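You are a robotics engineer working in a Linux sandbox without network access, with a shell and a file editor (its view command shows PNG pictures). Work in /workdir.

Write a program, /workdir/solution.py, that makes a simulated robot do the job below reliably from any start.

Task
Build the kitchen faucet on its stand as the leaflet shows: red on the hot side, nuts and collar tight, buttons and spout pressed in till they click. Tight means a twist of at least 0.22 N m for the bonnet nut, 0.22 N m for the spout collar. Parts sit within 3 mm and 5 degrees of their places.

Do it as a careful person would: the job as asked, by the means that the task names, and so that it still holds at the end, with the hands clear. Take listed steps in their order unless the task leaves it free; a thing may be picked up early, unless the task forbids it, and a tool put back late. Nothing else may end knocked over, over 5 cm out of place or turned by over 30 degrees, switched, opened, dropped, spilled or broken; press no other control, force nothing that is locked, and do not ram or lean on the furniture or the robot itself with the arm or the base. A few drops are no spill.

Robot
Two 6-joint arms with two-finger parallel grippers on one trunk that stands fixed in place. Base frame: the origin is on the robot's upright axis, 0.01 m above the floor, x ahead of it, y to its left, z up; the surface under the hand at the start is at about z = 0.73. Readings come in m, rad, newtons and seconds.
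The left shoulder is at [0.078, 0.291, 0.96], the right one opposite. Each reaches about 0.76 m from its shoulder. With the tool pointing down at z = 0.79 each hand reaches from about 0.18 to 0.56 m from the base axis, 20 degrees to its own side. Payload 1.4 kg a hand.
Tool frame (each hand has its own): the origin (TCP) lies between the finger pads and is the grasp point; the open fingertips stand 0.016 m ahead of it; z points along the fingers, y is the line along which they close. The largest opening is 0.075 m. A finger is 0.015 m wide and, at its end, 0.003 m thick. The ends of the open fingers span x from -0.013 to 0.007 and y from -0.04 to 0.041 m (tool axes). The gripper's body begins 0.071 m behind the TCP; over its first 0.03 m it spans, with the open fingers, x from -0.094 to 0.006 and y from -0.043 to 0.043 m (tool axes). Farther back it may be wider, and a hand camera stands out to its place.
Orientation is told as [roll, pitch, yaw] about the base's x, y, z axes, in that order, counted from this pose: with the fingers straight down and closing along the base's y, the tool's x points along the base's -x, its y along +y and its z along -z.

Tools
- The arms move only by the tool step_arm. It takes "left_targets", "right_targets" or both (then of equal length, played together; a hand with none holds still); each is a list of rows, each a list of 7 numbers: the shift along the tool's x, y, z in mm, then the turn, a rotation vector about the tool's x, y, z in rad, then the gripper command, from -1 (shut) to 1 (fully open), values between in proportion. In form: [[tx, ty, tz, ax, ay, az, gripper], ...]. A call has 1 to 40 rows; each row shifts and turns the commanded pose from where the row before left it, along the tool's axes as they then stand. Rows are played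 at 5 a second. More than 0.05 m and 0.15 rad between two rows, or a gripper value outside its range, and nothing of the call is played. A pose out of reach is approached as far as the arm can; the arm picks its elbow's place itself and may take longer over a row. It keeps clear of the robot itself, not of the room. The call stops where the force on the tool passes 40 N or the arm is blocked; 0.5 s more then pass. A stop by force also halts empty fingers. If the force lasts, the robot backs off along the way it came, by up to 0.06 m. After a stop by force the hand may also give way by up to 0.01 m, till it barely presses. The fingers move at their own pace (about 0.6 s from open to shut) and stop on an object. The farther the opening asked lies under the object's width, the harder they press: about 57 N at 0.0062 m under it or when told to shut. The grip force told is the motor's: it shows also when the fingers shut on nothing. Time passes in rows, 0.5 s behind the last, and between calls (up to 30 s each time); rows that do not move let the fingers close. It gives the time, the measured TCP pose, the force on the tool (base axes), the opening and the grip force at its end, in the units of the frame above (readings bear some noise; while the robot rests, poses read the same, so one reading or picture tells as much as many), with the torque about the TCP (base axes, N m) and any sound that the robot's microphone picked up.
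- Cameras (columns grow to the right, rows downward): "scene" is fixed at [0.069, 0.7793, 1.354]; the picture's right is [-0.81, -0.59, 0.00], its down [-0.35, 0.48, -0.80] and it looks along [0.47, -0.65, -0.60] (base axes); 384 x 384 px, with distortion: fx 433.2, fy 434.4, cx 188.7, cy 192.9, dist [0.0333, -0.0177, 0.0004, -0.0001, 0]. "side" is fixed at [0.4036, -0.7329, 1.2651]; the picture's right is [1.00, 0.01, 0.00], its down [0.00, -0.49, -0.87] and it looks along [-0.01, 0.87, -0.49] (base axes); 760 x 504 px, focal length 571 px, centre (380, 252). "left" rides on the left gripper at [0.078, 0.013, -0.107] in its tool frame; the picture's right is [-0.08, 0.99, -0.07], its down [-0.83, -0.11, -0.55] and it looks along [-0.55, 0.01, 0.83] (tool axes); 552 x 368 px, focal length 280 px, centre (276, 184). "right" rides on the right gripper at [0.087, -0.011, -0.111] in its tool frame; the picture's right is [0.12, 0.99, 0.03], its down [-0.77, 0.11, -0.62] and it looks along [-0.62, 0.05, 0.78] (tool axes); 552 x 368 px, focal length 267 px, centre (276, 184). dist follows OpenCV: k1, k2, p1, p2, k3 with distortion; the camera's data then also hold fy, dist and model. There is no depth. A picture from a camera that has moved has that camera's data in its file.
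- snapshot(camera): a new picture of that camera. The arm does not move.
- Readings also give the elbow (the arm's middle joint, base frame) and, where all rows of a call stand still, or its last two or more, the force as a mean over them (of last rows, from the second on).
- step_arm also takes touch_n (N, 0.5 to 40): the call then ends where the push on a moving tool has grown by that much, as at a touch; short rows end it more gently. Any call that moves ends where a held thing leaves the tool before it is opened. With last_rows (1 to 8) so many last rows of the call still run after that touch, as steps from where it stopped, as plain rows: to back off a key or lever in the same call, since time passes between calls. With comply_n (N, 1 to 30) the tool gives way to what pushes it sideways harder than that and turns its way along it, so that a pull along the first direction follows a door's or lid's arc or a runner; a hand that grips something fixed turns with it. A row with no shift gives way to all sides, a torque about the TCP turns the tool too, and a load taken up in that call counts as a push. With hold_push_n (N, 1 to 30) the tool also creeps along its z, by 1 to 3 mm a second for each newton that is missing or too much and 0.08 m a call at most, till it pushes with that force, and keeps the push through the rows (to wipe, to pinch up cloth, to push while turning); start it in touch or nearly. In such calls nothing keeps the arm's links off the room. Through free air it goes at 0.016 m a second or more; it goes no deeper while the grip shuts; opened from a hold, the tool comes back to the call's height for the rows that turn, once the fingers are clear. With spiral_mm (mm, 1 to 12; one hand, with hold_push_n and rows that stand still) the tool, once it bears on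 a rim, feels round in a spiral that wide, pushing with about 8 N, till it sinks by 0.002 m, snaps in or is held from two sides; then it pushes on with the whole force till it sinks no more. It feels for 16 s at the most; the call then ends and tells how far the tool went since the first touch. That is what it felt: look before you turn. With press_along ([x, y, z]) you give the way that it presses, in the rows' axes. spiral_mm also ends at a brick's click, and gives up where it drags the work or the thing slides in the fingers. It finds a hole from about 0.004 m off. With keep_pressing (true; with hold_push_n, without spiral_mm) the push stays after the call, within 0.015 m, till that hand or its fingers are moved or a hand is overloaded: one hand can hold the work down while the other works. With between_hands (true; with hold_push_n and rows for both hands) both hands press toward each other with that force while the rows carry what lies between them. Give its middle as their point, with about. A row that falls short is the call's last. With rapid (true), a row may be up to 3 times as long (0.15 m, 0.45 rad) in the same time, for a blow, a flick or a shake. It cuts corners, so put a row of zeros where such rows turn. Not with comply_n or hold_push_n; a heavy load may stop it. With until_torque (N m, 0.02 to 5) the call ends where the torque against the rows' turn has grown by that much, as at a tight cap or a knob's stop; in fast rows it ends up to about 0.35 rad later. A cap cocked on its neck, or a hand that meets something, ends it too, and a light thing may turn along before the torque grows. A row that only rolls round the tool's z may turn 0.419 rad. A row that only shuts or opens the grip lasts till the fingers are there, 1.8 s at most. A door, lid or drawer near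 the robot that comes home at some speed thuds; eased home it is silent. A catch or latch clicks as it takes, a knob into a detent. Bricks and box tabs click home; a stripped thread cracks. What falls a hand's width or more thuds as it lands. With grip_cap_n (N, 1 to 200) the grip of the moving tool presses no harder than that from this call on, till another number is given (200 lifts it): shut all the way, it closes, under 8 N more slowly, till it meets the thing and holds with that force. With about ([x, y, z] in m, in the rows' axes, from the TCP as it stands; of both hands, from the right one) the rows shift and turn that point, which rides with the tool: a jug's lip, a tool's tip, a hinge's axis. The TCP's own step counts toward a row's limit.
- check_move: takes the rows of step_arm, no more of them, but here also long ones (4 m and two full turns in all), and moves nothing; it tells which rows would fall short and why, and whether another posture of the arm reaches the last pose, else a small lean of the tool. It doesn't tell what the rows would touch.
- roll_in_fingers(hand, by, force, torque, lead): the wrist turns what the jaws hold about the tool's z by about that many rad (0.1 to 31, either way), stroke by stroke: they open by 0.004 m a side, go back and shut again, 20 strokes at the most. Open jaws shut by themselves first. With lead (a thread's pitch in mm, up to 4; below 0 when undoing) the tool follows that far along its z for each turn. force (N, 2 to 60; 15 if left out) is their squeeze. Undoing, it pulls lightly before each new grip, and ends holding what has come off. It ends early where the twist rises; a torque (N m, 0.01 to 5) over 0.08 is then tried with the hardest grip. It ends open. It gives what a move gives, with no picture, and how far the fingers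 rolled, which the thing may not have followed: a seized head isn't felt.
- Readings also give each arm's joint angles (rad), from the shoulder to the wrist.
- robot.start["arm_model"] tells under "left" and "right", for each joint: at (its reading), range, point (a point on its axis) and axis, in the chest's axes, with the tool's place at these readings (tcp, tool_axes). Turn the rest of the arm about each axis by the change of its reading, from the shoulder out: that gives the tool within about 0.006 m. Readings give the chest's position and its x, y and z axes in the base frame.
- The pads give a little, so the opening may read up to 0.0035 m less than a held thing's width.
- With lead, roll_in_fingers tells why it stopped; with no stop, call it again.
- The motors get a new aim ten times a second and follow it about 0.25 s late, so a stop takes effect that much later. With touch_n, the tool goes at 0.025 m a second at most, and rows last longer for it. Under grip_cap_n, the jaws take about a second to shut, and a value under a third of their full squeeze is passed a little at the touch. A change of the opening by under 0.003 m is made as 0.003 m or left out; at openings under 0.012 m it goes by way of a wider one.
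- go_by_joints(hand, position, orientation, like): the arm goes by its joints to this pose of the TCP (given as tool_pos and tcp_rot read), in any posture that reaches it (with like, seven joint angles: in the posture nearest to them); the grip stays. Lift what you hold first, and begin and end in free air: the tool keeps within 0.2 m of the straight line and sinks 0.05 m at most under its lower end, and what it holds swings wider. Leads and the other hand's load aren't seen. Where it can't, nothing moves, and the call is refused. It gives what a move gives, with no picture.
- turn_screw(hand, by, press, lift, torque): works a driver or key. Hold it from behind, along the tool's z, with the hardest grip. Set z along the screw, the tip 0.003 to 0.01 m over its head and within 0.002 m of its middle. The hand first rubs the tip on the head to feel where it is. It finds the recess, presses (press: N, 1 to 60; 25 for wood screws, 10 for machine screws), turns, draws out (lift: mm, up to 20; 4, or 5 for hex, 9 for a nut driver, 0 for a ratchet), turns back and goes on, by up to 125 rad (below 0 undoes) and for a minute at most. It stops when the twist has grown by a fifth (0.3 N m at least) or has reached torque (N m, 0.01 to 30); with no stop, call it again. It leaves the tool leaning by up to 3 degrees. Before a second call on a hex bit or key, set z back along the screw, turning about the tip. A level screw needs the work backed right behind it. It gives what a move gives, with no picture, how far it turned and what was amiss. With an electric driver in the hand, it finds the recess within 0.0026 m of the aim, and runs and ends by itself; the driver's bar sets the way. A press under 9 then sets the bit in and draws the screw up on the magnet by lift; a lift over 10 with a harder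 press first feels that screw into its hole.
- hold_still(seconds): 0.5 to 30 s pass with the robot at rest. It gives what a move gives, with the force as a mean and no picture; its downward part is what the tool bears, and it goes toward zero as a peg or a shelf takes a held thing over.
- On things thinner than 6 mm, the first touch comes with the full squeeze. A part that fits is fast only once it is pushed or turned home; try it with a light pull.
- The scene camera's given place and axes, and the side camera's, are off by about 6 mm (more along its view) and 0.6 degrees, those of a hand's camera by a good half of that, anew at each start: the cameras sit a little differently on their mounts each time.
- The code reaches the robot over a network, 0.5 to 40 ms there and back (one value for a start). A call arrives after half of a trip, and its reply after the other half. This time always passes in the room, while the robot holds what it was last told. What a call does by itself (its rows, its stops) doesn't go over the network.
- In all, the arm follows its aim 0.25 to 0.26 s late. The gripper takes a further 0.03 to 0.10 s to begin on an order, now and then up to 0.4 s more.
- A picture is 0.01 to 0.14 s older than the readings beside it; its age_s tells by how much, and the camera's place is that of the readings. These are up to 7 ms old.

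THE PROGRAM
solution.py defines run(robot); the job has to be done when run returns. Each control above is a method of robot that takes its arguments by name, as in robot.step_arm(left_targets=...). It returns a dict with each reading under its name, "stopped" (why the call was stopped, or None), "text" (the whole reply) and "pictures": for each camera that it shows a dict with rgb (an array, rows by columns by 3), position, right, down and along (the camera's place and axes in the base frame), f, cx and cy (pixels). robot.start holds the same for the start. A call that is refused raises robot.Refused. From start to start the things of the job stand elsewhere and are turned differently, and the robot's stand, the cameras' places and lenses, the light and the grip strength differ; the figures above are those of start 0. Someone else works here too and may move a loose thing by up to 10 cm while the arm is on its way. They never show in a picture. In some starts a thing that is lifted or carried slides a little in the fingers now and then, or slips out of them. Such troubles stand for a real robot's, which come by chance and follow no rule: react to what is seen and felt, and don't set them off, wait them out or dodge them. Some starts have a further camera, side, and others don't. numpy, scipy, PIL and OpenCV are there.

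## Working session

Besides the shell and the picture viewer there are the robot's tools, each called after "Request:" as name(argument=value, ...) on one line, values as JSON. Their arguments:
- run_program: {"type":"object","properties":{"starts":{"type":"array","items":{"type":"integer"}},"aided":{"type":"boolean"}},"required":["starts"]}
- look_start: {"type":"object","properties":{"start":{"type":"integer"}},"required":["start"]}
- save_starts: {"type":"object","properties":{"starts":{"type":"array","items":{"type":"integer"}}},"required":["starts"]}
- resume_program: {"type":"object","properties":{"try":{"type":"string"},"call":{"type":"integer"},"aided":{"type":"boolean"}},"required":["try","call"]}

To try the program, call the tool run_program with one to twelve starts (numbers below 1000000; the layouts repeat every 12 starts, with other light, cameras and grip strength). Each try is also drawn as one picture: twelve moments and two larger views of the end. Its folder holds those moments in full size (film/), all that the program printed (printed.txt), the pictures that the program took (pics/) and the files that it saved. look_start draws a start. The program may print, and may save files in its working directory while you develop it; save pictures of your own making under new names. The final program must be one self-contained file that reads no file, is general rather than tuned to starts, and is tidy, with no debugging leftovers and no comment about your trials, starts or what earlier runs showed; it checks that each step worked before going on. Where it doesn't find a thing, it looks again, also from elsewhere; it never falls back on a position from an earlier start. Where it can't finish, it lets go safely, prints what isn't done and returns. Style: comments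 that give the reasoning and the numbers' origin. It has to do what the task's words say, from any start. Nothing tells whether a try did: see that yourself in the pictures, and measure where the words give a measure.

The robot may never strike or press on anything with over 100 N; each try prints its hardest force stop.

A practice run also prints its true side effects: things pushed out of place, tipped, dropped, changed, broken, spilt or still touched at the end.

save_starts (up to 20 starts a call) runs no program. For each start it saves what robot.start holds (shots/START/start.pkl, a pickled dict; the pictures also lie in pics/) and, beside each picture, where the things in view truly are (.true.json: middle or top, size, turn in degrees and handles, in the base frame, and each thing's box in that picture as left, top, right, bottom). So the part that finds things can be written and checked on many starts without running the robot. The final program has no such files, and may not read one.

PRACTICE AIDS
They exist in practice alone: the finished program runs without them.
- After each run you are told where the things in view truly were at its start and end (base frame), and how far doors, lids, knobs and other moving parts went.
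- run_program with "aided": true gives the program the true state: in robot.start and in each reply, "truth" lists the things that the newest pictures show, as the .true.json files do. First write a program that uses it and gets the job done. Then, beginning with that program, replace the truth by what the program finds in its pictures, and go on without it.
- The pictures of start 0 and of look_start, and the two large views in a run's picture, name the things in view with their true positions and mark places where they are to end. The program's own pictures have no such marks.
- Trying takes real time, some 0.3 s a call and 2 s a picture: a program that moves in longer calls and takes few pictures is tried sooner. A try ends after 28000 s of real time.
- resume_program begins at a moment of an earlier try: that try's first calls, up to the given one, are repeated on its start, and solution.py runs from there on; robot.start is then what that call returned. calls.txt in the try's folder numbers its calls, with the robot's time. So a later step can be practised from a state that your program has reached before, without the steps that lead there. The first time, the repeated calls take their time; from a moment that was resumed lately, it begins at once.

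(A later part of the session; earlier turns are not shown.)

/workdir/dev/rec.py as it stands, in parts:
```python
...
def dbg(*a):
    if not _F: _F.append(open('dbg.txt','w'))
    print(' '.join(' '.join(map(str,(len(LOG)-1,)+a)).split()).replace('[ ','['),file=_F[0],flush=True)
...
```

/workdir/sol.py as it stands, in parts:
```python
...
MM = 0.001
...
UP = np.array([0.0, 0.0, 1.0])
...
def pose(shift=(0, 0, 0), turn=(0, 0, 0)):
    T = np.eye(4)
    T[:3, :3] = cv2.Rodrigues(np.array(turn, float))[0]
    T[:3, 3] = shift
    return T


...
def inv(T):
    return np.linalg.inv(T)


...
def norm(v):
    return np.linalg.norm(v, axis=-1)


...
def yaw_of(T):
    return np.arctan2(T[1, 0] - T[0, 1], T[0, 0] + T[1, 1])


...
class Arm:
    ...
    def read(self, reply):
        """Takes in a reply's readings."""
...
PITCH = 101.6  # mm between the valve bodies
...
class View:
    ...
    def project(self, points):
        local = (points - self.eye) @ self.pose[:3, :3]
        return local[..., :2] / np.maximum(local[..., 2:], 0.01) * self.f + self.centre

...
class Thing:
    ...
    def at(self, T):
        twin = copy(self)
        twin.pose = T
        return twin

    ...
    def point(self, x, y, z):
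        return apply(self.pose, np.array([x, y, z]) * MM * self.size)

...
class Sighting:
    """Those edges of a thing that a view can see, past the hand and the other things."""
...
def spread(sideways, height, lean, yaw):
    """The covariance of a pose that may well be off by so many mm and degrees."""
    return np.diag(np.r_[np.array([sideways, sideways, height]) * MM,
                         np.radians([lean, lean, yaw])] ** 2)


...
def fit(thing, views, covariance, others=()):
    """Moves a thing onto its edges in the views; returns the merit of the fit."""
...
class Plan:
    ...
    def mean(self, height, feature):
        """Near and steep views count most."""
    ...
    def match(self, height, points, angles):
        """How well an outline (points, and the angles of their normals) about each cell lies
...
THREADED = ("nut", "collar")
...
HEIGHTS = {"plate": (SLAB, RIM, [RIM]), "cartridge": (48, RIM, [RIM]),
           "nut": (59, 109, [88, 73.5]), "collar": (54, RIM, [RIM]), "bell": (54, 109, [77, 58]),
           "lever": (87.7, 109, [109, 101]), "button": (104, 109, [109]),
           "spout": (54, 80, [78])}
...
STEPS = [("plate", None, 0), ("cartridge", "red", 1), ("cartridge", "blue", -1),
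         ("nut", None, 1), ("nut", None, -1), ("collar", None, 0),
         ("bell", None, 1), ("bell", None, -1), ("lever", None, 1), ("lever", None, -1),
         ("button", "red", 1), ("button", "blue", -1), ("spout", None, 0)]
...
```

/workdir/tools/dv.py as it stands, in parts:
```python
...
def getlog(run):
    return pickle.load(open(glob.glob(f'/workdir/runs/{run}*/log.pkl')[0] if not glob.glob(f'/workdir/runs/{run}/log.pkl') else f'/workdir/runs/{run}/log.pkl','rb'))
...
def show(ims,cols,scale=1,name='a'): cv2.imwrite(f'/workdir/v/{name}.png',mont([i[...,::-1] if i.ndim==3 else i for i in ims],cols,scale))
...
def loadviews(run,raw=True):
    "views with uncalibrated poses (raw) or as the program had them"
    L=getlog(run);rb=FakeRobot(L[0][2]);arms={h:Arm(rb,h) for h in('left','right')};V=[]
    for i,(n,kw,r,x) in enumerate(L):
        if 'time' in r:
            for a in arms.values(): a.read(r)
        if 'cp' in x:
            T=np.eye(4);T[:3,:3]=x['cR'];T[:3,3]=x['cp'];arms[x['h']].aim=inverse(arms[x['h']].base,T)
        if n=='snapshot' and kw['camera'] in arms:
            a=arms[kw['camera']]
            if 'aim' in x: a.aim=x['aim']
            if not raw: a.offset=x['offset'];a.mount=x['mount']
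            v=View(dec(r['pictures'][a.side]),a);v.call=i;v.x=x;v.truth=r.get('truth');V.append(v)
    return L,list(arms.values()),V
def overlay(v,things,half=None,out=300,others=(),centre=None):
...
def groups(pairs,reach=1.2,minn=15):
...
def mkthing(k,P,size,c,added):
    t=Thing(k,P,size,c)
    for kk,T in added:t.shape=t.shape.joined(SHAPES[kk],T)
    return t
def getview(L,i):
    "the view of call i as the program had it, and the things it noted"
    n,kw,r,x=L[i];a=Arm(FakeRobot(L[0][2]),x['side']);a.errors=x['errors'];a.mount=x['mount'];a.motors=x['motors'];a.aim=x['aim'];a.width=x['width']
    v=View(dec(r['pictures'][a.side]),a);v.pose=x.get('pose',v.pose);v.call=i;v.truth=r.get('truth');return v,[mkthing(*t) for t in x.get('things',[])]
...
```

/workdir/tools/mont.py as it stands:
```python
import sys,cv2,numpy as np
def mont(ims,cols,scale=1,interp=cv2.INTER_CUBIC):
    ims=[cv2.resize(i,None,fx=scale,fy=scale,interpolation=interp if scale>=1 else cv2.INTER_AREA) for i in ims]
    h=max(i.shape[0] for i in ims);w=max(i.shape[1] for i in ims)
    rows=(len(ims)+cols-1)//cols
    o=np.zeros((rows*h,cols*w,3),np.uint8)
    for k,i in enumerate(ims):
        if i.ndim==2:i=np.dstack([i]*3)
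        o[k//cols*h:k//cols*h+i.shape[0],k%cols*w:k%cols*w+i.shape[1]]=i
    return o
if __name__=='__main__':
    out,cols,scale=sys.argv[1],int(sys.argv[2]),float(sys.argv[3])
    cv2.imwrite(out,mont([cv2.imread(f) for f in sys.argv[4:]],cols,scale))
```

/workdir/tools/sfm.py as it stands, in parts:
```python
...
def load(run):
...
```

```bash
cd /workdir; cat > tools/t.sh <<'E'
cd /workdir; for r in "$@"; do echo "== $r"; grep "TROUBLE\|STATE\|RELAY\|FREE\|MAKE\|SLID\|SEARCH\|real s\|Traceback\|>>\|TURN" runs/$r/dbg.txt | grep -v "heard: snap'\]\|torque against\|twist" | sed "s/Traceback.*\(File.*File.*\)/TB \1/; s/[~^]//g; s/STATE {'n': \([0-9]*\).*/#\1/; s/step_arm //" | cut -c1-${W:-170} | awk '/#[0-9]+$/{printf "%s ",$0;next}{print}'; done
E
chmod +x tools/t.sh; tools/t.sh 031_start32 031_start26 031_start35 031_start28 031_start33
```

```text
== 031_start32
65 SEARCH [('button', 'red')] [738.1 537.8]
72 SEARCH [('button', 'red')] [200. 420.]
78 #0 146 #1 191 #2 264 #3 359 #4 447 >> ['stopped in row 16 (left hand): the torque grew by the amount asked; the commanded pose is now the measured one']
463 #5 527 >> ['stopped in row 15 (left hand): the torque grew by the amount asked; the commanded pose is now the measured one']
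541 #6 575 #7 575 TROUBLE no hand can take the bell where it is
578 TROUBLE no hand can take the bell where it is
581 TROUBLE no hand can take the bell where it is
584 TROUBLE no hand can take the bell where it is
589 real s 1042
== 031_start26
65 #0 107 #1 136 #2 162 #3 246 >> ['stopped in row 13 (left hand): the torque grew by the amount asked; the commanded pose is now the measured one']
260 #4 264 >> ["left hand out of reach, approached as far as the arm can: row 1 (row 1: the arm would meet the robot's body; short by 0.004 m and 0.0 rad)"]
264 TROUBLE the left arm fell short
269 >> ["left hand out of reach, approached as far as the arm can: row 1 (row 1: the arm would meet the robot's body; short by 0.009 m and 0.017 rad)"]
269 TROUBLE the left arm fell short
274 >> ["left hand out of reach, approached as far as the arm can: row 4 (row 4: the arm would meet the robot's body; short by 0.007 m and 0.0 rad)"]
274 TROUBLE the left arm fell short
279 >> ["left hand out of reach, approached as far as the arm can: row 4 (row 4: the arm would meet the robot's body; short by 0.009 m and 0.0 rad)"]
279 TROUBLE the left arm fell short
285 real s 490
== 031_start35
65 SEARCH [('cartridge', 'red')] [500. 320.]
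71 #0 71 RELAY [459.5 306.7] left 25 3.1 8.6
123 #1 176 #2 221 TROUBLE the blue cartridge does not go home
249 #3 357 >> ['stopped in row 14 (left hand): the torque grew by the amount asked; the commanded pose is now the measured one']
372 #4 462 >> ['stopped in row 11 (left hand): the torque grew by the amount asked; the commanded pose is now the measured one']
478 #5 559 >> ['stopped in row 10 (left hand): the torque grew by the amount asked; the commanded pose is now the measured one']
573 #6 680 SLID 0.56 0.65 [1.9 -0.3 -0. -7.6 -43.4 -11.6]
723 SLID 0.56 0.66 [1.6 -0.2 -0.4 -6.8 -33.3 -32.6]
744 TROUBLE the bell does not go on
780 #7 780 RELAY [268. -104.] right 0 0.0 0.4
884 SLID 0.56 0.68 [1.3 -0.5 -0.2 -13.3 -31.2 -48.1]
893 #8 893 RELAY [-68. 632.] left 40 0.4 0.2
908 >> ['heard: thud']
911 TROUBLE the lever is not where it was
914 SEARCH [('lever', None)] [-63.1 621.9]
921 SEARCH [('lever', None)] [96.9 481.9]
927 SEARCH [('lever', None)] [96.9 721.9]
933 SEARCH [('lever', None)] [460. 260.]
941 SEARCH [('lever', None)] [440. 380.]
947 SEARCH [('lever', None)] [440. 140.]
954 SEARCH [('lever', None)] [520. 320.]
960 SEARCH [('lever', None)] [380. 0.]
968 SEARCH [('lever', None)] [560. 520.]
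977 SEARCH [('lever', None)] [500. 200.]
984 SEARCH [('lever', None)] [760. 140.]
1027 #9 1027 SEARCH [('lever', None)] [-63.1 621.9]
1033 SEARCH [('lever', None)] [96.9 481.9]
1039 SEARCH [('lever', None)] [96.9 781.9]
1045 SEARCH [('lever', None)] [460. 260.]
1053 SEARCH [('lever', None)] [440. 380.]
1059 SEARCH [('lever', None)] [440. 120.]
1066 SEARCH [('lever', None)] [500. 340.]
1072 SEARCH [('lever', None)] [500. 200.]
1079 SEARCH [('lever', None)] [560. 480.]
1087 SEARCH [('lever', None)] [720. 100.]
1095 SEARCH [('lever', None)] [200. 120.]
1101 TROUBLE the lever is not to be found
1104 SEARCH [('lever', None)] [-63.1 621.9]
1110 SEARCH [('lever', None)] [66.7 650.5]
1116 SEARCH [('lever', None)] [96.9 481.9]
1122 SEARCH [('lever', None)] [460. 260.]
1129 SEARCH [('lever', None)] [420. 140.]
1135 SEARCH [('lever', None)] [480. 360.]
1141 SEARCH [('lever', None)] [520. 160.]
1147 SEARCH [('lever', None)] [420. 380.]
1153 SEARCH [('lever', None)] [740. 340.]
1161 SEARCH [('lever', None)] [540. -40.]
1171 SEARCH [('lever', None)] [560. 520.]
1180 TROUBLE the lever is not to be found
1183 SEARCH [('lever', None)] [-63.1 621.9]
1190 SEARCH [('lever', None)] [96.9 481.9]
1196 SEARCH [('lever', None)] [96.9 721.9]
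1202 SEARCH [('lever', None)] [460. 260.]
1210 SEARCH [('lever', None)] [440. 380.]
1216 SEARCH [('lever', None)] [440. 140.]
1223 SEARCH [('lever', None)] [560. 480.]
1229 SEARCH [('lever', None)] [700. 120.]
1237 SEARCH [('lever', None)] [500. 340.]
1243 SEARCH [('lever', None)] [500. 200.]
1250 SEARCH [('lever', None)] [380. -80.]
1256 TROUBLE the lever is not to be found
1259 SEARCH [('lever', None)] [-63.1 621.9]
1266 SEARCH [('lever', None)] [96.9 481.9]
1272 SEARCH [('lever', None)] [96.9 721.9]
1278 SEARCH [('lever', None)] [460. 260.]
1286 SEARCH [('lever', None)] [440. 380.]
1292 SEARCH [('lever', None)] [777.8 264.6]
1300 SEARCH [('lever', None)] [440. 140.]
1307 SEARCH [('lever', None)] [500. 340.]
1313 SEARCH [('lever', None)] [220. 100.]
1319 SEARCH [('lever', None)] [500. 160.]
1325 SEARCH [('lever', None)] [560. 520.]
1331 TROUBLE the lever is not to be found
1336 real s 2571
== 031_start28
65 SEARCH [('cartridge', 'red')] [620. 40.]
75 SEARCH [('cartridge', 'red')] [500. -20.]
84 SEARCH [('cartridge', 'red')] [460. 120.]
93 SEARCH [('cartridge', 'red')] [640. 320.]
102 SEARCH [('cartridge', 'red')] [660. 180.]
110 SEARCH [('cartridge', 'red')] [520. 60.]
118 #0 118 RELAY [493.6 130.9] left 35 3.2 9.0
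164 #1 164 SEARCH [('cartridge', 'red')] [400. 0.]
235 TROUBLE the red cartridge is turned another way
261 TROUBLE the red cartridge is turned another way
293 #2 353 #3 467 >> ['stopped in row 25 (left hand): the torque grew by the amount asked; the commanded pose is now the measured one']
484 #4 606 >> ['stopped in row 6 (left hand): the torque grew by the amount asked; the commanded pose is now the measured one']
623 #5 823 >> ['stopped in row 9 (right hand): the torque grew by the amount asked; the commanded pose is now the measured one']
837 #6 872 #7 1056 TROUBLE the bell does not go on
1092 #8 1130 #9 1205 #10 1233 #11 1282 #12 1336 SLID 0.54 0.60 [0.4 -3.4 -0.2 -24.2 4.5 -54.9]
1357 SLID 0.55 0.62 [1.5 -1.4 0.1 0.7 0.6 -2.3]
1359 SLID 0.47 0.57 [-0.3 -0.1 -0. 1.7 -7.8 -7.4]
1373 real s 2198
== 031_start33
65 #0 119 #1 173 TROUBLE the red cartridge does not go home
213 #2 308 SLID 0.50 0.56 [1.2 -0.6 0.1 -25.1 -47.8 9. ]
314 #3 314 RELAY [396. 520.] left 35 2.1 1.3
441 >> ['stopped in row 8 (left hand): the torque grew by the amount asked; the commanded pose is now the measured one']
456 #4 559 >> ['stopped in row 8 (left hand): the torque grew by the amount asked; the commanded pose is now the measured one']
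572 #5 647 >> ['stopped in row 10 (left hand): the torque grew by the amount asked; the commanded pose is now the measured one']
661 #6 696 #7 696 MAKE WAY 1.5 right 60 -70.0
712 RELAY [268. -40.] right 50 0.8 0.4
844 #8 876 #9 934 #10 934 RELAY [284. 72.] left 35 0.2 3.0
992 #11 1020 #12 1112 real s 1825
```

```bash
cd /workdir; awk '$1>=573 && $1<=690' runs/031_start35/dbg.txt | grep -v "feel\|travel" | cut -c1-120 | sed "s/('T', /(/" | head -64; ./py - <<'E'
from dv import *
L=getlog('031_start35')
ids=[i for i in range(590,640) if L[i][0]=='snapshot']
ims=[]
for i in ids[:12]:
    v,T=getview(L,i);im=overlay(v,T,half=75,out=340);cv2.putText(im,str(i),(5,20),0,.6,(255,255,0),2);ims.append(im)
show(ims,4)
E
```

```text
573 SIDE 0.60 [0. -0.3 0.7 11.3 -2. 11. ] (468, 263, 52, -80.0, 0)
573 STATE {'n': 6, 'hot': 1}
573 None
573 PART bell 0.4 ('left', 10)
575 loose bell 0.65 [-0.1 -0.9 3. 5. 1.6 -1.5]
583 loose bell 0.64 [0.7 0.3 -0.6 -1.3 1.8 -0.3]
583 pick miss [1.7 -0.2 1.1 1.7 -10.4 -1.9]
584 width 0.0473 0.04731104460528749
586 held 0.62 [0. 0.1 -0.1 -0.9 2.7 0.5]
588 look 0.65 0.66 h 70.9 [-0.3 2.7] [-9 9 0]
591 look 0.67 0.64 h 32.5 [-1.1 1.5] [-1 5 0]
593 look 0.66 0.65 h 26.5 [-1.6 -0.5] [-11 -1 0]
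595 look 0.67 0.65 h 24.1 [-0.7 -0.3] [-8 -29 0]
595 DIP 23 1.1 1.0 (464, 362, 72, -104.0, 2)
598 look 0.68 0.63 h 17.3 [2. -0.5] [-10 -40 0]
598 FELT 23 -5.7 1.6 (461, 362, 66, -105.0, 3)
600 look 0.63 0.61 h 1.8 [0.6 0.6] [3 -11 0]
602 look 0.62 0.61 h 1.8 [0.5 0.7] [3 -15 0]
602 DIP 4 -2.2 1.6 (461, 360, 52, -105.0, 1)
619 look 0.62 0.62 h 2.1 [0. -0.3] [1 0 0]
619 FELT 4 -1.9 0.8 (462, 361, 52, -104.0, 1)
621 look 0.68 0.65 h 24.1 [1.4 0.3] [4 -19 0]
623 look 0.68 0.65 h 24.4 [0.2 0. ] [3 -15 0]
625 look 0.67 0.63 h 26.6 [-3. -0.5] [1 -7 0]
627 look 0.67 0.66 h 26.9 [1.2 0.2] [4 -21 0]
629 look 0.67 0.63 h 26.7 [-3. -0.5] [2 -7 0]
631 look 0.66 0.64 h 26.7 [-2.2 -0.3] [1 -9 0]
633 look 0.66 0.64 h 27.2 [-1.8 -0.3] [2 -9 0]
635 look 0.66 0.64 h 13.0 [2.5 0.2] [8 -47 0]
635 DIP 23 -10.0 0.8 (461, 361, 61, -104.0, 3)
637 look 0.65 0.61 h 2.0 [2. 0.1] [1 -5 0]
639 look 0.65 0.62 h 2.1 [2.1 0.1] [0 -6 0]
639 DIP 4 -1.9 0.8 (460, 361, 52, -105.0, 1)
656 look 0.64 0.63 h 2.7 [0.3 -0.1] [0 -1 0]
656 FELT 4 -1.3 0.2 (462, 361, 52, -104.0, 1)
658 look 0.67 0.65 h 19.8 [2.8 0.4] [5 -22 0]
660 look 0.68 0.64 h 19.8 [2.9 0.2] [4 -22 0]
662 look 0.67 0.64 h 19.7 [2.9 0.2] [4 -22 0]
664 look 0.67 0.64 h 19.7 [2.8 0.5] [0 -22 0]
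666 look 0.68 0.64 h 20.7 [2.9 0.5] [0 -23 0]
668 look 0.69 0.65 h 20.4 [2.4 1.1] [1 -21 0]
670 look 0.68 0.64 h 20.4 [2.5 1. ] [1 -21 0]
672 look 0.68 0.64 h 20.4 [2.5 1. ] [0 -21 0]
674 look 0.68 0.64 h 20.4 [2.5 1. ] [0 -21 0]
676 look 0.68 0.64 h 20.4 [2.6 0.9] [0 -20 0]
678 look 0.68 0.64 h 21.6 [2.6 0.9] [1 -23 0]
680 SLID 0.56 0.65 [1.9 -0.3 -0. -7.6 -43.4 -11.6]
680 look 0.65 0.63 h 12.1 [2.5 0.6] [4 -27 0]
680 DIP 23 -10.9 0.2 (461, 361, 60, -105.0, 2)
682 look 0.67 0.63 h 2.8 [2.5 0.5] [4 -11 0]
682 DIP 4 -1.2 0.2 (460, 361, 52, -105.0, 1)
```

View /workdir/v/a.png

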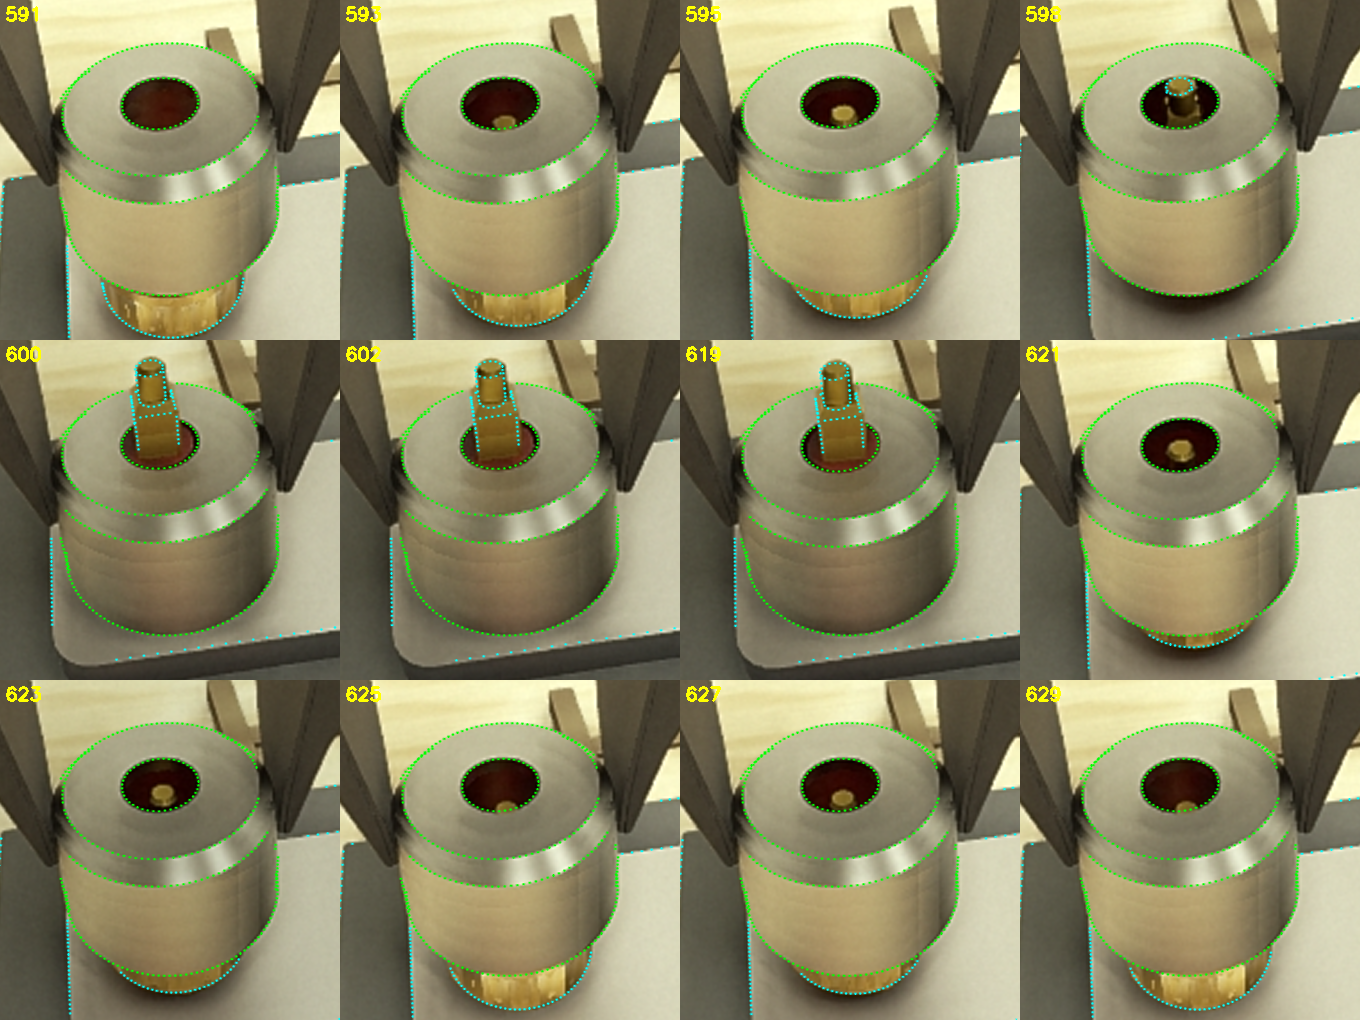

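```bash
cd /workdir; cat > tools/bias.py <<'E'
from dv import *
import re
from collections import defaultdict
for run in sys.argv[1:]:
    L=getlog(run);D=open(f'runs/{run}/dbg.txt').read().split('\n')
    T0=[t for e in L[:66] for t in e[2].get('truth') or []]
    table=np.median([t['foot_top_z'][0] for t in T0 if t['name'].split()[-1] in('nut','bell','lever','collar','button')]);size=np.median([t['size'][0]/.2615 for t in T0 if 'plate' in t['name']])
    R=defaultdict(list);side=defaultdict(list);n=-1
    for l in D:
        m=re.match(r"(\d+) STATE {'n': (\d+)",l)
        if m:n=int(m[2])
        m=re.match(r"(\d+) look \S+ \S+ h (\S+)",l) or re.match(r"(\d+) SIDE \S+ \[\s*\S+ \S+ (\S+)",l)
        if m:
            i=int(m[1]);k=STEPS[n][0];P=L[i][3]['things'][0][1]
            c=[t for t in L[i][2].get('truth') or [] if t['name'].endswith(k)]
            if c:
                t=min(c,key=lambda t:norm(t['centre']-P[:3,3]));h=(t['foot_top_z'][0]-table)/size*1000-HEIGHTS[k][0]
                (side if 'SIDE' in l else R)[n].append((float(m[2]),h))
    print(run,f'size {size:.3f}')
    print('   ',' | '.join(f"{STEPS[n][0][:3]} {np.median(a[:,0]-a[:,1]):+.1f} low {a[a[:,1]<a[:,1].min()+.6,0].mean():.1f}/{a[:,1].min():.1f} S "+','.join(f'{x:.1f}/{y:.1f}' for x,y in side[n]) for n in R for a in [np.array(R[n])]))
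E
./py tools/bias.py 031_start{26,28,32,33,35}; ./py - <<'E'
from dv import *
L=getlog('031_start35');print(L[600][2]['truth'][0])
E
```

```text
031_start26 size 0.945
    pla +5.0 low 1.7/-0.7 S 0.6/-0.7 | car -0.9 low -1.7/-0.4 S 2.1/-0.4 | car -0.1 low -1.9/-0.4 S 2.2/-0.4 | nut +1.5 low 4.9/4.5 S 0.5/-0.8
031_start28 size 0.983
    pla +2.4 low 1.6/-0.3 S 0.8/-0.3 | car -0.4 low 0.5/-0.2 S 2.3/-0.2,0.4/-0.2,-0.0/-0.2,0.1/-0.2 | car -0.8 low -0.3/-0.2 S 1.5/-0.2 | nut +1.1 low 6.2/6.1 S 0.7/0.0 | nut +1.7 low 5.2/5.1 S 0.6/0.0 | col +1.0 low 5.5/5.0 S 1.1/-0.1 | bel +1.8 low 1.2/-0.1 S 0.8/-0.1 | bel +3.6 low 2.8/-0.1 S 0.4/-0.1 | lev -0.6 low 0.2/-0.2 S 1.5/-4.3 | lev +1.9 low 2.2/-1.2 S 0.9/-4.3 | but -0.7 low -1.1/-0.2 S  | but +0.6 low 0.8/-0.2 S  | spo +1.2 low -2.6/-3.1 S -0.4/-3.1,-3.9/-0.1
031_start32 size 0.964
    pla +4.8 low 2.6/0.5 S 1.2/0.5 | car -1.9 low -1.0/-0.3 S 1.7/-0.3 | car +1.1 low -0.8/-0.3 S 1.9/-0.3,2.2/-0.3 | nut +2.6 low 6.8/4.3 S 0.6/0.1 | nut +2.3 low 6.3/4.3 S 0.9/0.1 | col +1.1 low 6.2/5.1 S 1.2/-0.0 | bel +0.9 low 0.1/-0.0 S 0.3/-0.0
031_start33 size 0.945
    pla +2.5 low 0.0/0.3 S -0.2/0.3 | car -4.7 low -4.9/-0.4 S 1.9/-0.4 | car +2.0 low 2.7/-0.4 S 2.6/-0.4,1.3/0.7 | nut +3.3 low 8.2/4.5 S 1.4/0.3 | nut +1.9 low 5.1/4.5 S 0.8/0.3 | col +0.6 low 5.8/5.3 S 0.9/-0.0 | bel +1.1 low 1.4/-0.0 S -0.6/-0.0 | bel +3.0 low 2.5/-0.0 S 0.9/-0.0 | lev -2.7 low -2.5/0.2 S 0.8/-4.1 | lev +0.3 low 2.0/-1.9 S 0.8/-4.1,0.5/-3.0 | but +0.2 low -2.6/0.8 S  | but +0.8 low 1.2/-0.2 S  | spo +0.2 low 2.2/-3.2 S 1.4/-2.1,0.5/-0.0
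031_start35 size 0.967
    pla +2.9 low 1.6/-0.7 S 0.1/-0.7 | car +1.4 low -0.1/-0.5 S 1.9/-0.5 | car -2.7 low -3.9/-0.5 S 2.0/-0.5 | nut +2.7 low 5.3/4.0 S 0.8/-0.1 | nut +2.7 low 5.7/4.0 S 1.0/-0.1 | col +2.0 low 6.1/3.9 S 0.7/-0.3 | bel +3.1 low 2.1/-0.3 S 0.6/-0.3 | bel +3.4 low 2.3/-0.3 S 1.8/-0.3 | lev +1.1 low -1.2/-0.9 S 1.1/-5.0
{'name': 'deck plate', 'centre': [0.467, 0.262, 0.78], 'size': [0.253, 0.056, 0.012], 'yaw': -86.0, 'tilt': 0, 'foot_top_z': [0.774, 0.786]}
```

```bash
cd /workdir; f(){ awk -v a=$2 -v b=$3 '$1>=a && $1<=b' runs/031_start$1/dbg.txt | grep "DIP\|FELT\|PRESS\|SWING\|SIDE\|TROUBLE\|PART" | sed "s/('T', /(/" | cut -c1-80 | paste -sd'|' ; echo; }; f 35 176 249; f 33 119 213; f 28 872 1092; f 33 712 844; f 35 780 893
```

```text
176 SIDE 0.58 [0.3 0.1 1.9 -12.3 3.3 -21.6] (462, 361, 46, -87.0, 3)|176 PART blue cartridge 2.4 ('left', 0)|194 DIP 24.0 -4.2 1.0 (472, 163, 69, -86.0, 3)|197 PRESS 28 19.2 (474, 163, 68, -86.0, 3)|206 SWING -0.3 (473, 161, 68, -87.0, 3)|209 PRESS 35 19.3 (474, 161, 68, -87.0, 3)|218 SWING -0.0 (472, 159, 68, -87.0, 3)|221 PRESS 42 19.8 (473, 159, 68, -87.0, 4)|221 TROUBLE the blue cartridge does not go home|235 DIP 24.0 -4.2 1.0 (473, 164, 68, -88.0, 3)|238 PRESS 28 20.1 (473, 164, 68, -88.0, 3)|243 PRESS 35 -3.9 (476, 165, 46, -86.0, 3)|249 SIDE 0.55 [0.4 0.5 2. 24.2 6.2 -5.2] (476, 165, 46, -86.0, 3)|249 PART nut 1.5 ('left', 15)

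119 SIDE 0.79 [-0.5 0.2 -0.2 -56.3 -1.5 3139.2] (448, 199, 40, -81.0, 0)|119 PART red cartridge 2.6 ('left', -5)|146 DIP 24.0 -6.2 1.0 (429, 295, 67, -83.0, 3)|149 PRESS 28 17.7 (429, 295, 67, -83.0, 3)|158 SWING -179.7 (429, 295, 67, -82.0, 3)|161 PRESS 35 17.7 (429, 295, 67, -82.0, 3)|170 SWING 179.7 (432, 296, 67, -82.0, 3)|173 PRESS 42 17.9 (432, 296, 67, -82.0, 3)|173 TROUBLE the red cartridge does not go home|189 DIP 24.0 -5.5 1.0 (429, 294, 67, -82.0, 3)|192 PRESS 28 18.0 (429, 294, 67, -82.0, 3)|202 PRESS 35 19.0 (430, 298, 67, -83.0, 3)|207 PRESS 42 -4.9 (434, 293, 45, -81.0, 3)|213 SIDE 0.54 [0.5 -0.1 1.9 7.9 -17.6 3128.5] (434, 293, 45, -81.0, 3)|213 PART blue cartridge 2.6 ('left', 0)

872 SIDE 0.59 [-1.2 -0.1 0.8 -5.8 -21. -278.6] (499, 184, 53, 148.0, 0)|872 PART bell 1.1 ('right', 20)|900 DIP 23 -8.0 1.0 (476, -13, 65, -47.0, 1)|904 DIP 4 -1.6 1.0 (477, -12, 53, -47.0, 0)|921 FELT 4 -1.3 0.1 (478, -13, 53, -47.0, 0)|945 DIP 23 -2.4 0.1 (476, -13, 70, -47.0, 0)|947 FELT 23 -5.3 -0.8 (476, -13, 66, -47.0, 1)|951 DIP 4 -0.4 -0.8 (476, -13, 53, -47.0, 0)|968 FELT 4 -0.7 -0.9 (478, -13, 53, -47.0, 0)|994 DIP 4 -0.5 -0.9 (476, -13, 53, -48.0, 0)|1011 FELT 4 -0.5 -1.0 (478, -13, 53, -48.0, 0)|1037 DIP 4 -0.5 -1.0 (477, -12, 53, -48.0, 0)|1054 FELT 4 -0.7 -1.1 (477, -12, 53, -48.0, 0)|1056 TROUBLE the bell does not go on|1076 DIP 23 2.4 1.0 (479, -10, 75, -48.0, 1)|1081 FELT 23 -7.0 2.2 (477, -13, 66, -48.0, 2)|1086 PRESS 8 1.2 (477, -12, 53, -49.0, 1)|1092 SIDE 0.59 [-0.8 0.2 0.4 -2.4 -10.6 779.4] (477, -12, 53, -49.0, 0)|1092 PART lever 0.3 ('left', 5)

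712 PART bell 11.4 ('right', 35)|732 PART bell 0.4 ('left', 5)|765 DIP 23 -2.4 1.0 (464, 104, 69, -64.0, 0)|769 FELT 23 -3.9 -0.2 (465, 104, 67, -64.0, 0)|773 DIP 4 -1.2 -0.2 (463, 104, 51, -64.0, 1)|790 FELT 4 -0.8 -0.7 (463, 104, 51, -64.0, 0)|804 DIP 23 3.7 -0.7 (468, 102, 72, -65.0, 1)|811 FELT 23 -1.9 -0.1 (464, 105, 66, -65.0, 3)|813 DIP 23 -3.8 -0.1 (465, 105, 65, -65.0, 3)|818 PRESS 8 2.8 (464, 103, 51, -65.0, 0)|828 PRESS 10 3.0 (465, 104, 51, -66.0, 0)|838 PRESS 12 1.6 (465, 104, 51, -66.0, 0)|844 SIDE 0.62 [-0.1 0.1 0.9 -4.6 -18.7 -578.4] (465, 104, 51, -66.0, 0)|844 PART lever 0.1 ('left', -5)

780 SIDE 0.63 [-0.6 -0.7 0.6 -0.9 -15. -4.5] (461, 360, 52, -104.0, 0)|780 PART bell 10.5 ('right', 40)|802 PART bell 0.4 ('left', 5)|834 DIP 23 -9.0 1.0 (475, 165, 63, -98.0, 2)|838 DIP 4 -1.5 1.0 (476, 166, 52, -98.0, 1)|855 FELT 4 -1.5 0.1 (476, 164, 52, -99.0, 0)|879 DIP 23 2.0 0.1 (480, 164, 72, -99.0, 2)|882 FELT 23 -7.5 0.9 (475, 165, 63, -99.0, 4)|887 PRESS 8 2.0 (474, 166, 52, -99.0, 0)|893 SIDE 0.67 [-0.8 -0.6 1.8 3.2 -6.5 -297.3] (477, 165, 52, -99.0, 0)|893 PART lever 13.4 ('left', 40)
```

```bash
cd /workdir; cat > /tmp/cal.py <<'E'
from dv import *
import re
from collections import defaultdict
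out=defaultdict(list)
for run in ['031_start%d'%k for k in (26,28,32,33,35)]+['030_start3','030_start7']:
    L=getlog(run);D=open(f'runs/{run}/dbg.txt').read().split('\n');last=None;first=[]
    for l in D:
        m=re.match(r"(\d+) STATE {'n': (\d+)",l)
        if m:first=[]
        m=re.match(r"(\d+) look ",l)
        if m:last=int(m[1]);first.append(last)
        m=re.match(r"(\d+) SIDE ",l)
        if m:
            for tag,i in(('side',int(m[1])),('hand',last),('air',first[0]),('air',first[1])):
                v,T=getview(L,i);v.free;v.arm.robot=None;out[T[0].kind].append((run,tag,v,L[i][3]['things']))
pickle.dump(out,open('/tmp/calv.pkl','wb'))
import json
S=defaultdict(list)
for n in range(12):
    T=json.load(open(f'shots/{n}/pics/000_scene.true.json'))['things']
    s=[t['size'][0]/.2615 for t in T if 'plate' in t['name']]
    if s:
        for t in T:S[t['name'].split()[-1]].append(np.array(t['size'])/s[0]*1000)
for k in S:print(k,np.mean(S[k],0).round(2))
E
./py /tmp/cal.py; cat > /tmp/cal2.py <<'E'
from dv import *
O=pickle.load(open('/tmp/calv.pkl','rb'))
for k in sys.argv[1:]:
    P=[];G={'side':[],'hand':[]}
    for run,tag,v,T in O[k]:
        if tag=='air':continue
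        p,st=[mkthing(*t) for t in T[:2]]
        fit(st,[v],spread(1.5,1.5,.4,.3),[p])
        rel=inv(st.pose)@p.pose;y=round(rel[1,3]/.1)*PITCH
        p.pose=st.pose@pose(np.array([0,y,HEIGHTS[k][0]+5*(k in THREADED and tag=='hand')])*MM*p.size,UP*yaw_of(rel))
        fit(p,[v],spread(.7,.01,1.,2),[st]);s=Sighting(p,v,[st]);P.append(s)
        q=copy(p);fit(q,[v],spread(5,5,.3,2) if tag=='hand' else spread(.3,3,.3,2),[st]);G[tag].append((q.place-p.place)[2]*1000)
    print(k,{t:(np.array(g),round(np.mean(g),1)) for t,g in G.items()})
    groups(P,minn=60)
E
./py /tmp/cal2.py cartridge bell nut collar
```

```text
plate [261.5  58.   12. ]
cartridge [20.  28.7 60.8]
bell [51.  51.  32.9]
lever [88.9 38.  15.9]
nut [37.7 37.7 18. ]
button [22. 22. 11.]
collar [42.2 42.2 25.9]
spout [ 27.8 135.4 178. ]
cartridge {'side': (array([ 2.6, -0.5,  0.1, -0.1,  0.1,  0.1,  0.1,  0.1,  0.1,  2.4,  1.9,  0.1,  0.4,  0.1,  0.3,  2.4, -0. ,  0.1]), np.float64(0.6)), 'hand': (array([ 1.4,  0.3,  0.4, -1. ,  0.1,  0.2,  0.2, -0.2, -0.6, -1.7, -1.1,  0.7, -0.4,  0.5,  3.7,  1.6, -0.2, -0.1]), np.float64(0.2))}
  cartridge g0 c=(0.0,0.0,12.0) sil 10.0 n=101 m=0.48 out -0.1 up +0.0
  cartridge g2 c=(0.0,-0.0,24.0) r=10.0 n=869 m=0.57 out +0.1 up +0.3
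  cartridge g4 c=(0.0,0.0,32.0) sil -7.2 n=210 m=0.79 out -0.0 up +0.0
  cartridge g5 c=(0.0,0.0,32.0) sil 7.2 n=170 m=0.75 out -0.1 up -0.0
  cartridge g6 c=(-0.0,-0.0,40.0) r=7.2 n=559 m=0.38 out -0.1 up -0.3
  cartridge g7 c=(-0.0,-0.0,24.0) r=7.2 n=625 m=0.67 out +0.1 up +0.3
  cartridge g8 c=(0.0,0.0,56.8) sil 2.7 n=119 m=0.57 out +0.0 up +0.0
  cartridge g9 c=(0.0,0.0,56.8) sil -2.7 n=136 m=0.58 out -0.0 up -0.0
  cartridge g10 c=(0.0,-0.0,60.5) r=2.7 n=370 m=0.38 out +0.2 up -0.2
  cartridge g11 c=(0.0,-0.0,53.0) r=2.7 n=270 m=0.36 out +0.3 up +0.6
  cartridge g12 c=(-0.0,-4.2,52.0) line n=99 m=0.43 out +0.0 up -0.3
  cartridge g13 c=(4.2,-0.0,52.0) line n=93 m=0.44 out +0.1 up -0.3
  cartridge g14 c=(0.0,4.2,52.0) line n=125 m=0.54 out +0.1 up -0.3
  cartridge g15 c=(-4.2,0.0,52.0) line n=136 m=0.54 out +0.3 up +0.1
  cartridge g28 c=(-4.2,-4.2,46.0) line n=155 m=0.61 out +0.0 up +0.0
  cartridge g29 c=(-4.2,4.2,46.0) line n=148 m=0.52 out +0.0 up -0.0
  cartridge g30 c=(4.2,-4.2,46.0) line n=149 m=0.49 out +0.0 up -0.0
  cartridge g31 c=(4.2,4.2,46.0) line n=155 m=0.67 out +0.0 up -0.0
bell {'side': (array([ 0.5,  0.2,  0.2, -0. ,  0.3,  0.3,  0.6]), np.float64(0.3)), 'hand': (array([1.2, 2.5, 0.8, 1.7, 1.1, 2.1, 1.9]), np.float64(1.6))}
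  bell g1 c=(0.0,0.0,29.0) r=24.2 n=1096 m=0.62 out +0.2 up +0.2
  bell g2 c=(-0.0,0.0,33.0) r=20.8 n=1302 m=0.60 out +0.1 up +0.3
  bell g3 c=(0.0,-0.0,33.0) r=8.1 n=230 m=0.89 out +0.4 up +0.4
  bell g4 c=(0.0,0.0,7.0) sil 25.3 n=138 m=0.55 out +0.1 up +0.0
  bell g5 c=(0.0,0.0,7.0) sil -25.3 n=135 m=0.52 out +0.4 up +0.0
  bell g6 c=(0.0,0.0,21.0) sil 24.6 n=95 m=0.52 out +0.4 up -0.0
  bell g7 c=(0.0,0.0,21.0) sil -24.6 n=72 m=0.45 out +0.3 up +0.0
nut {'side': (array([0.1, 0.3, 0.3, 0.1, 0.3, 0.6, 0.4, 0.2, 0.5, 0.2, 0.3]), np.float64(0.3)), 'hand': (array([ 1.4,  2.2,  1.3,  2.8,  3.3,  3.3,  1.9,  2.1,  2.3,  1.5, -0.3]), np.float64(2.0))}
  nut g0 c=(0.0,0.0,9.0) sil 19.1 n=171 m=0.62 out +0.1 up -0.0
  nut g1 c=(0.0,0.0,9.0) sil -19.1 n=155 m=0.76 out +0.0 up +0.0
  nut g2 c=(-0.0,-0.0,18.0) r=19.1 n=1478 m=0.65 out +0.3 up +0.4
  nut g3 c=(-0.0,-0.0,0.0) r=19.1 n=1073 m=0.73 out +0.0 up -0.1
  nut g4 c=(-0.0,-0.0,18.0) r=7.7 n=138 m=0.84 out +0.4 up +0.4
collar {'side': (array([0.4, 0.5, 0.3, 0.2, 0.3, 0.4]), np.float64(0.3)), 'hand': (array([0.9, 1.8, 1.5, 1.8, 0.4, 0.7]), np.float64(1.2))}
  collar g0 c=(0.0,0.0,9.6) sil -21.4 n=113 m=0.74 out +0.2 up +0.0
  collar g1 c=(0.0,0.0,9.6) sil 21.4 n=129 m=0.54 out +0.2 up -0.0
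  collar g2 c=(-0.0,0.0,19.3) r=21.4 n=671 m=0.64 out +0.6 up +0.7
  collar g3 c=(-0.0,0.0,0.0) r=21.4 n=335 m=0.56 out +0.3 up -0.2
  collar g4 c=(-0.0,-0.0,26.0) r=17.8 n=1063 m=0.66 out +0.1 up +0.1
  collar g5 c=(-0.0,0.0,26.0) r=10.2 n=636 m=0.66 out +0.2 up +0.2
```

```bash
cd /workdir; cat > /tmp/a.py <<'E'
from dv import *
O=pickle.load(open('/tmp/calv.pkl','rb'));k='cartridge';ims=[]
sel=[e for e in O[k] if e[1]=='side'][::4][:4]+[e for e in O[k] if e[1]=='air'][1::10][:2]
for run,tag,v,T in sel:
    p,st=[mkthing(*t) for t in T[:2]]
    if tag=='side':
        fit(st,[v],spread(1.5,1.5,.4,.3),[p])
        rel=inv(st.pose)@p.pose;y=round(rel[1,3]/.1)*PITCH
        p.pose=st.pose@pose(np.array([0,y,48])*MM*p.size,UP*yaw_of(rel));fit(p,[v],spread(.7,.01,1.,2),[st])
    c=v.project(p.point(0,0,40 if tag=='side' else 30));h=32 if tag=='side' else 55
    ims+=[overlay(v,[p],half=h,out=350,others=[st],centre=c),overlay(v,[p.at(pose([9,9,9]))],half=h,out=350,centre=c)]
show(ims,4)
E
./py /tmp/a.py
```

```text
(no output)
```

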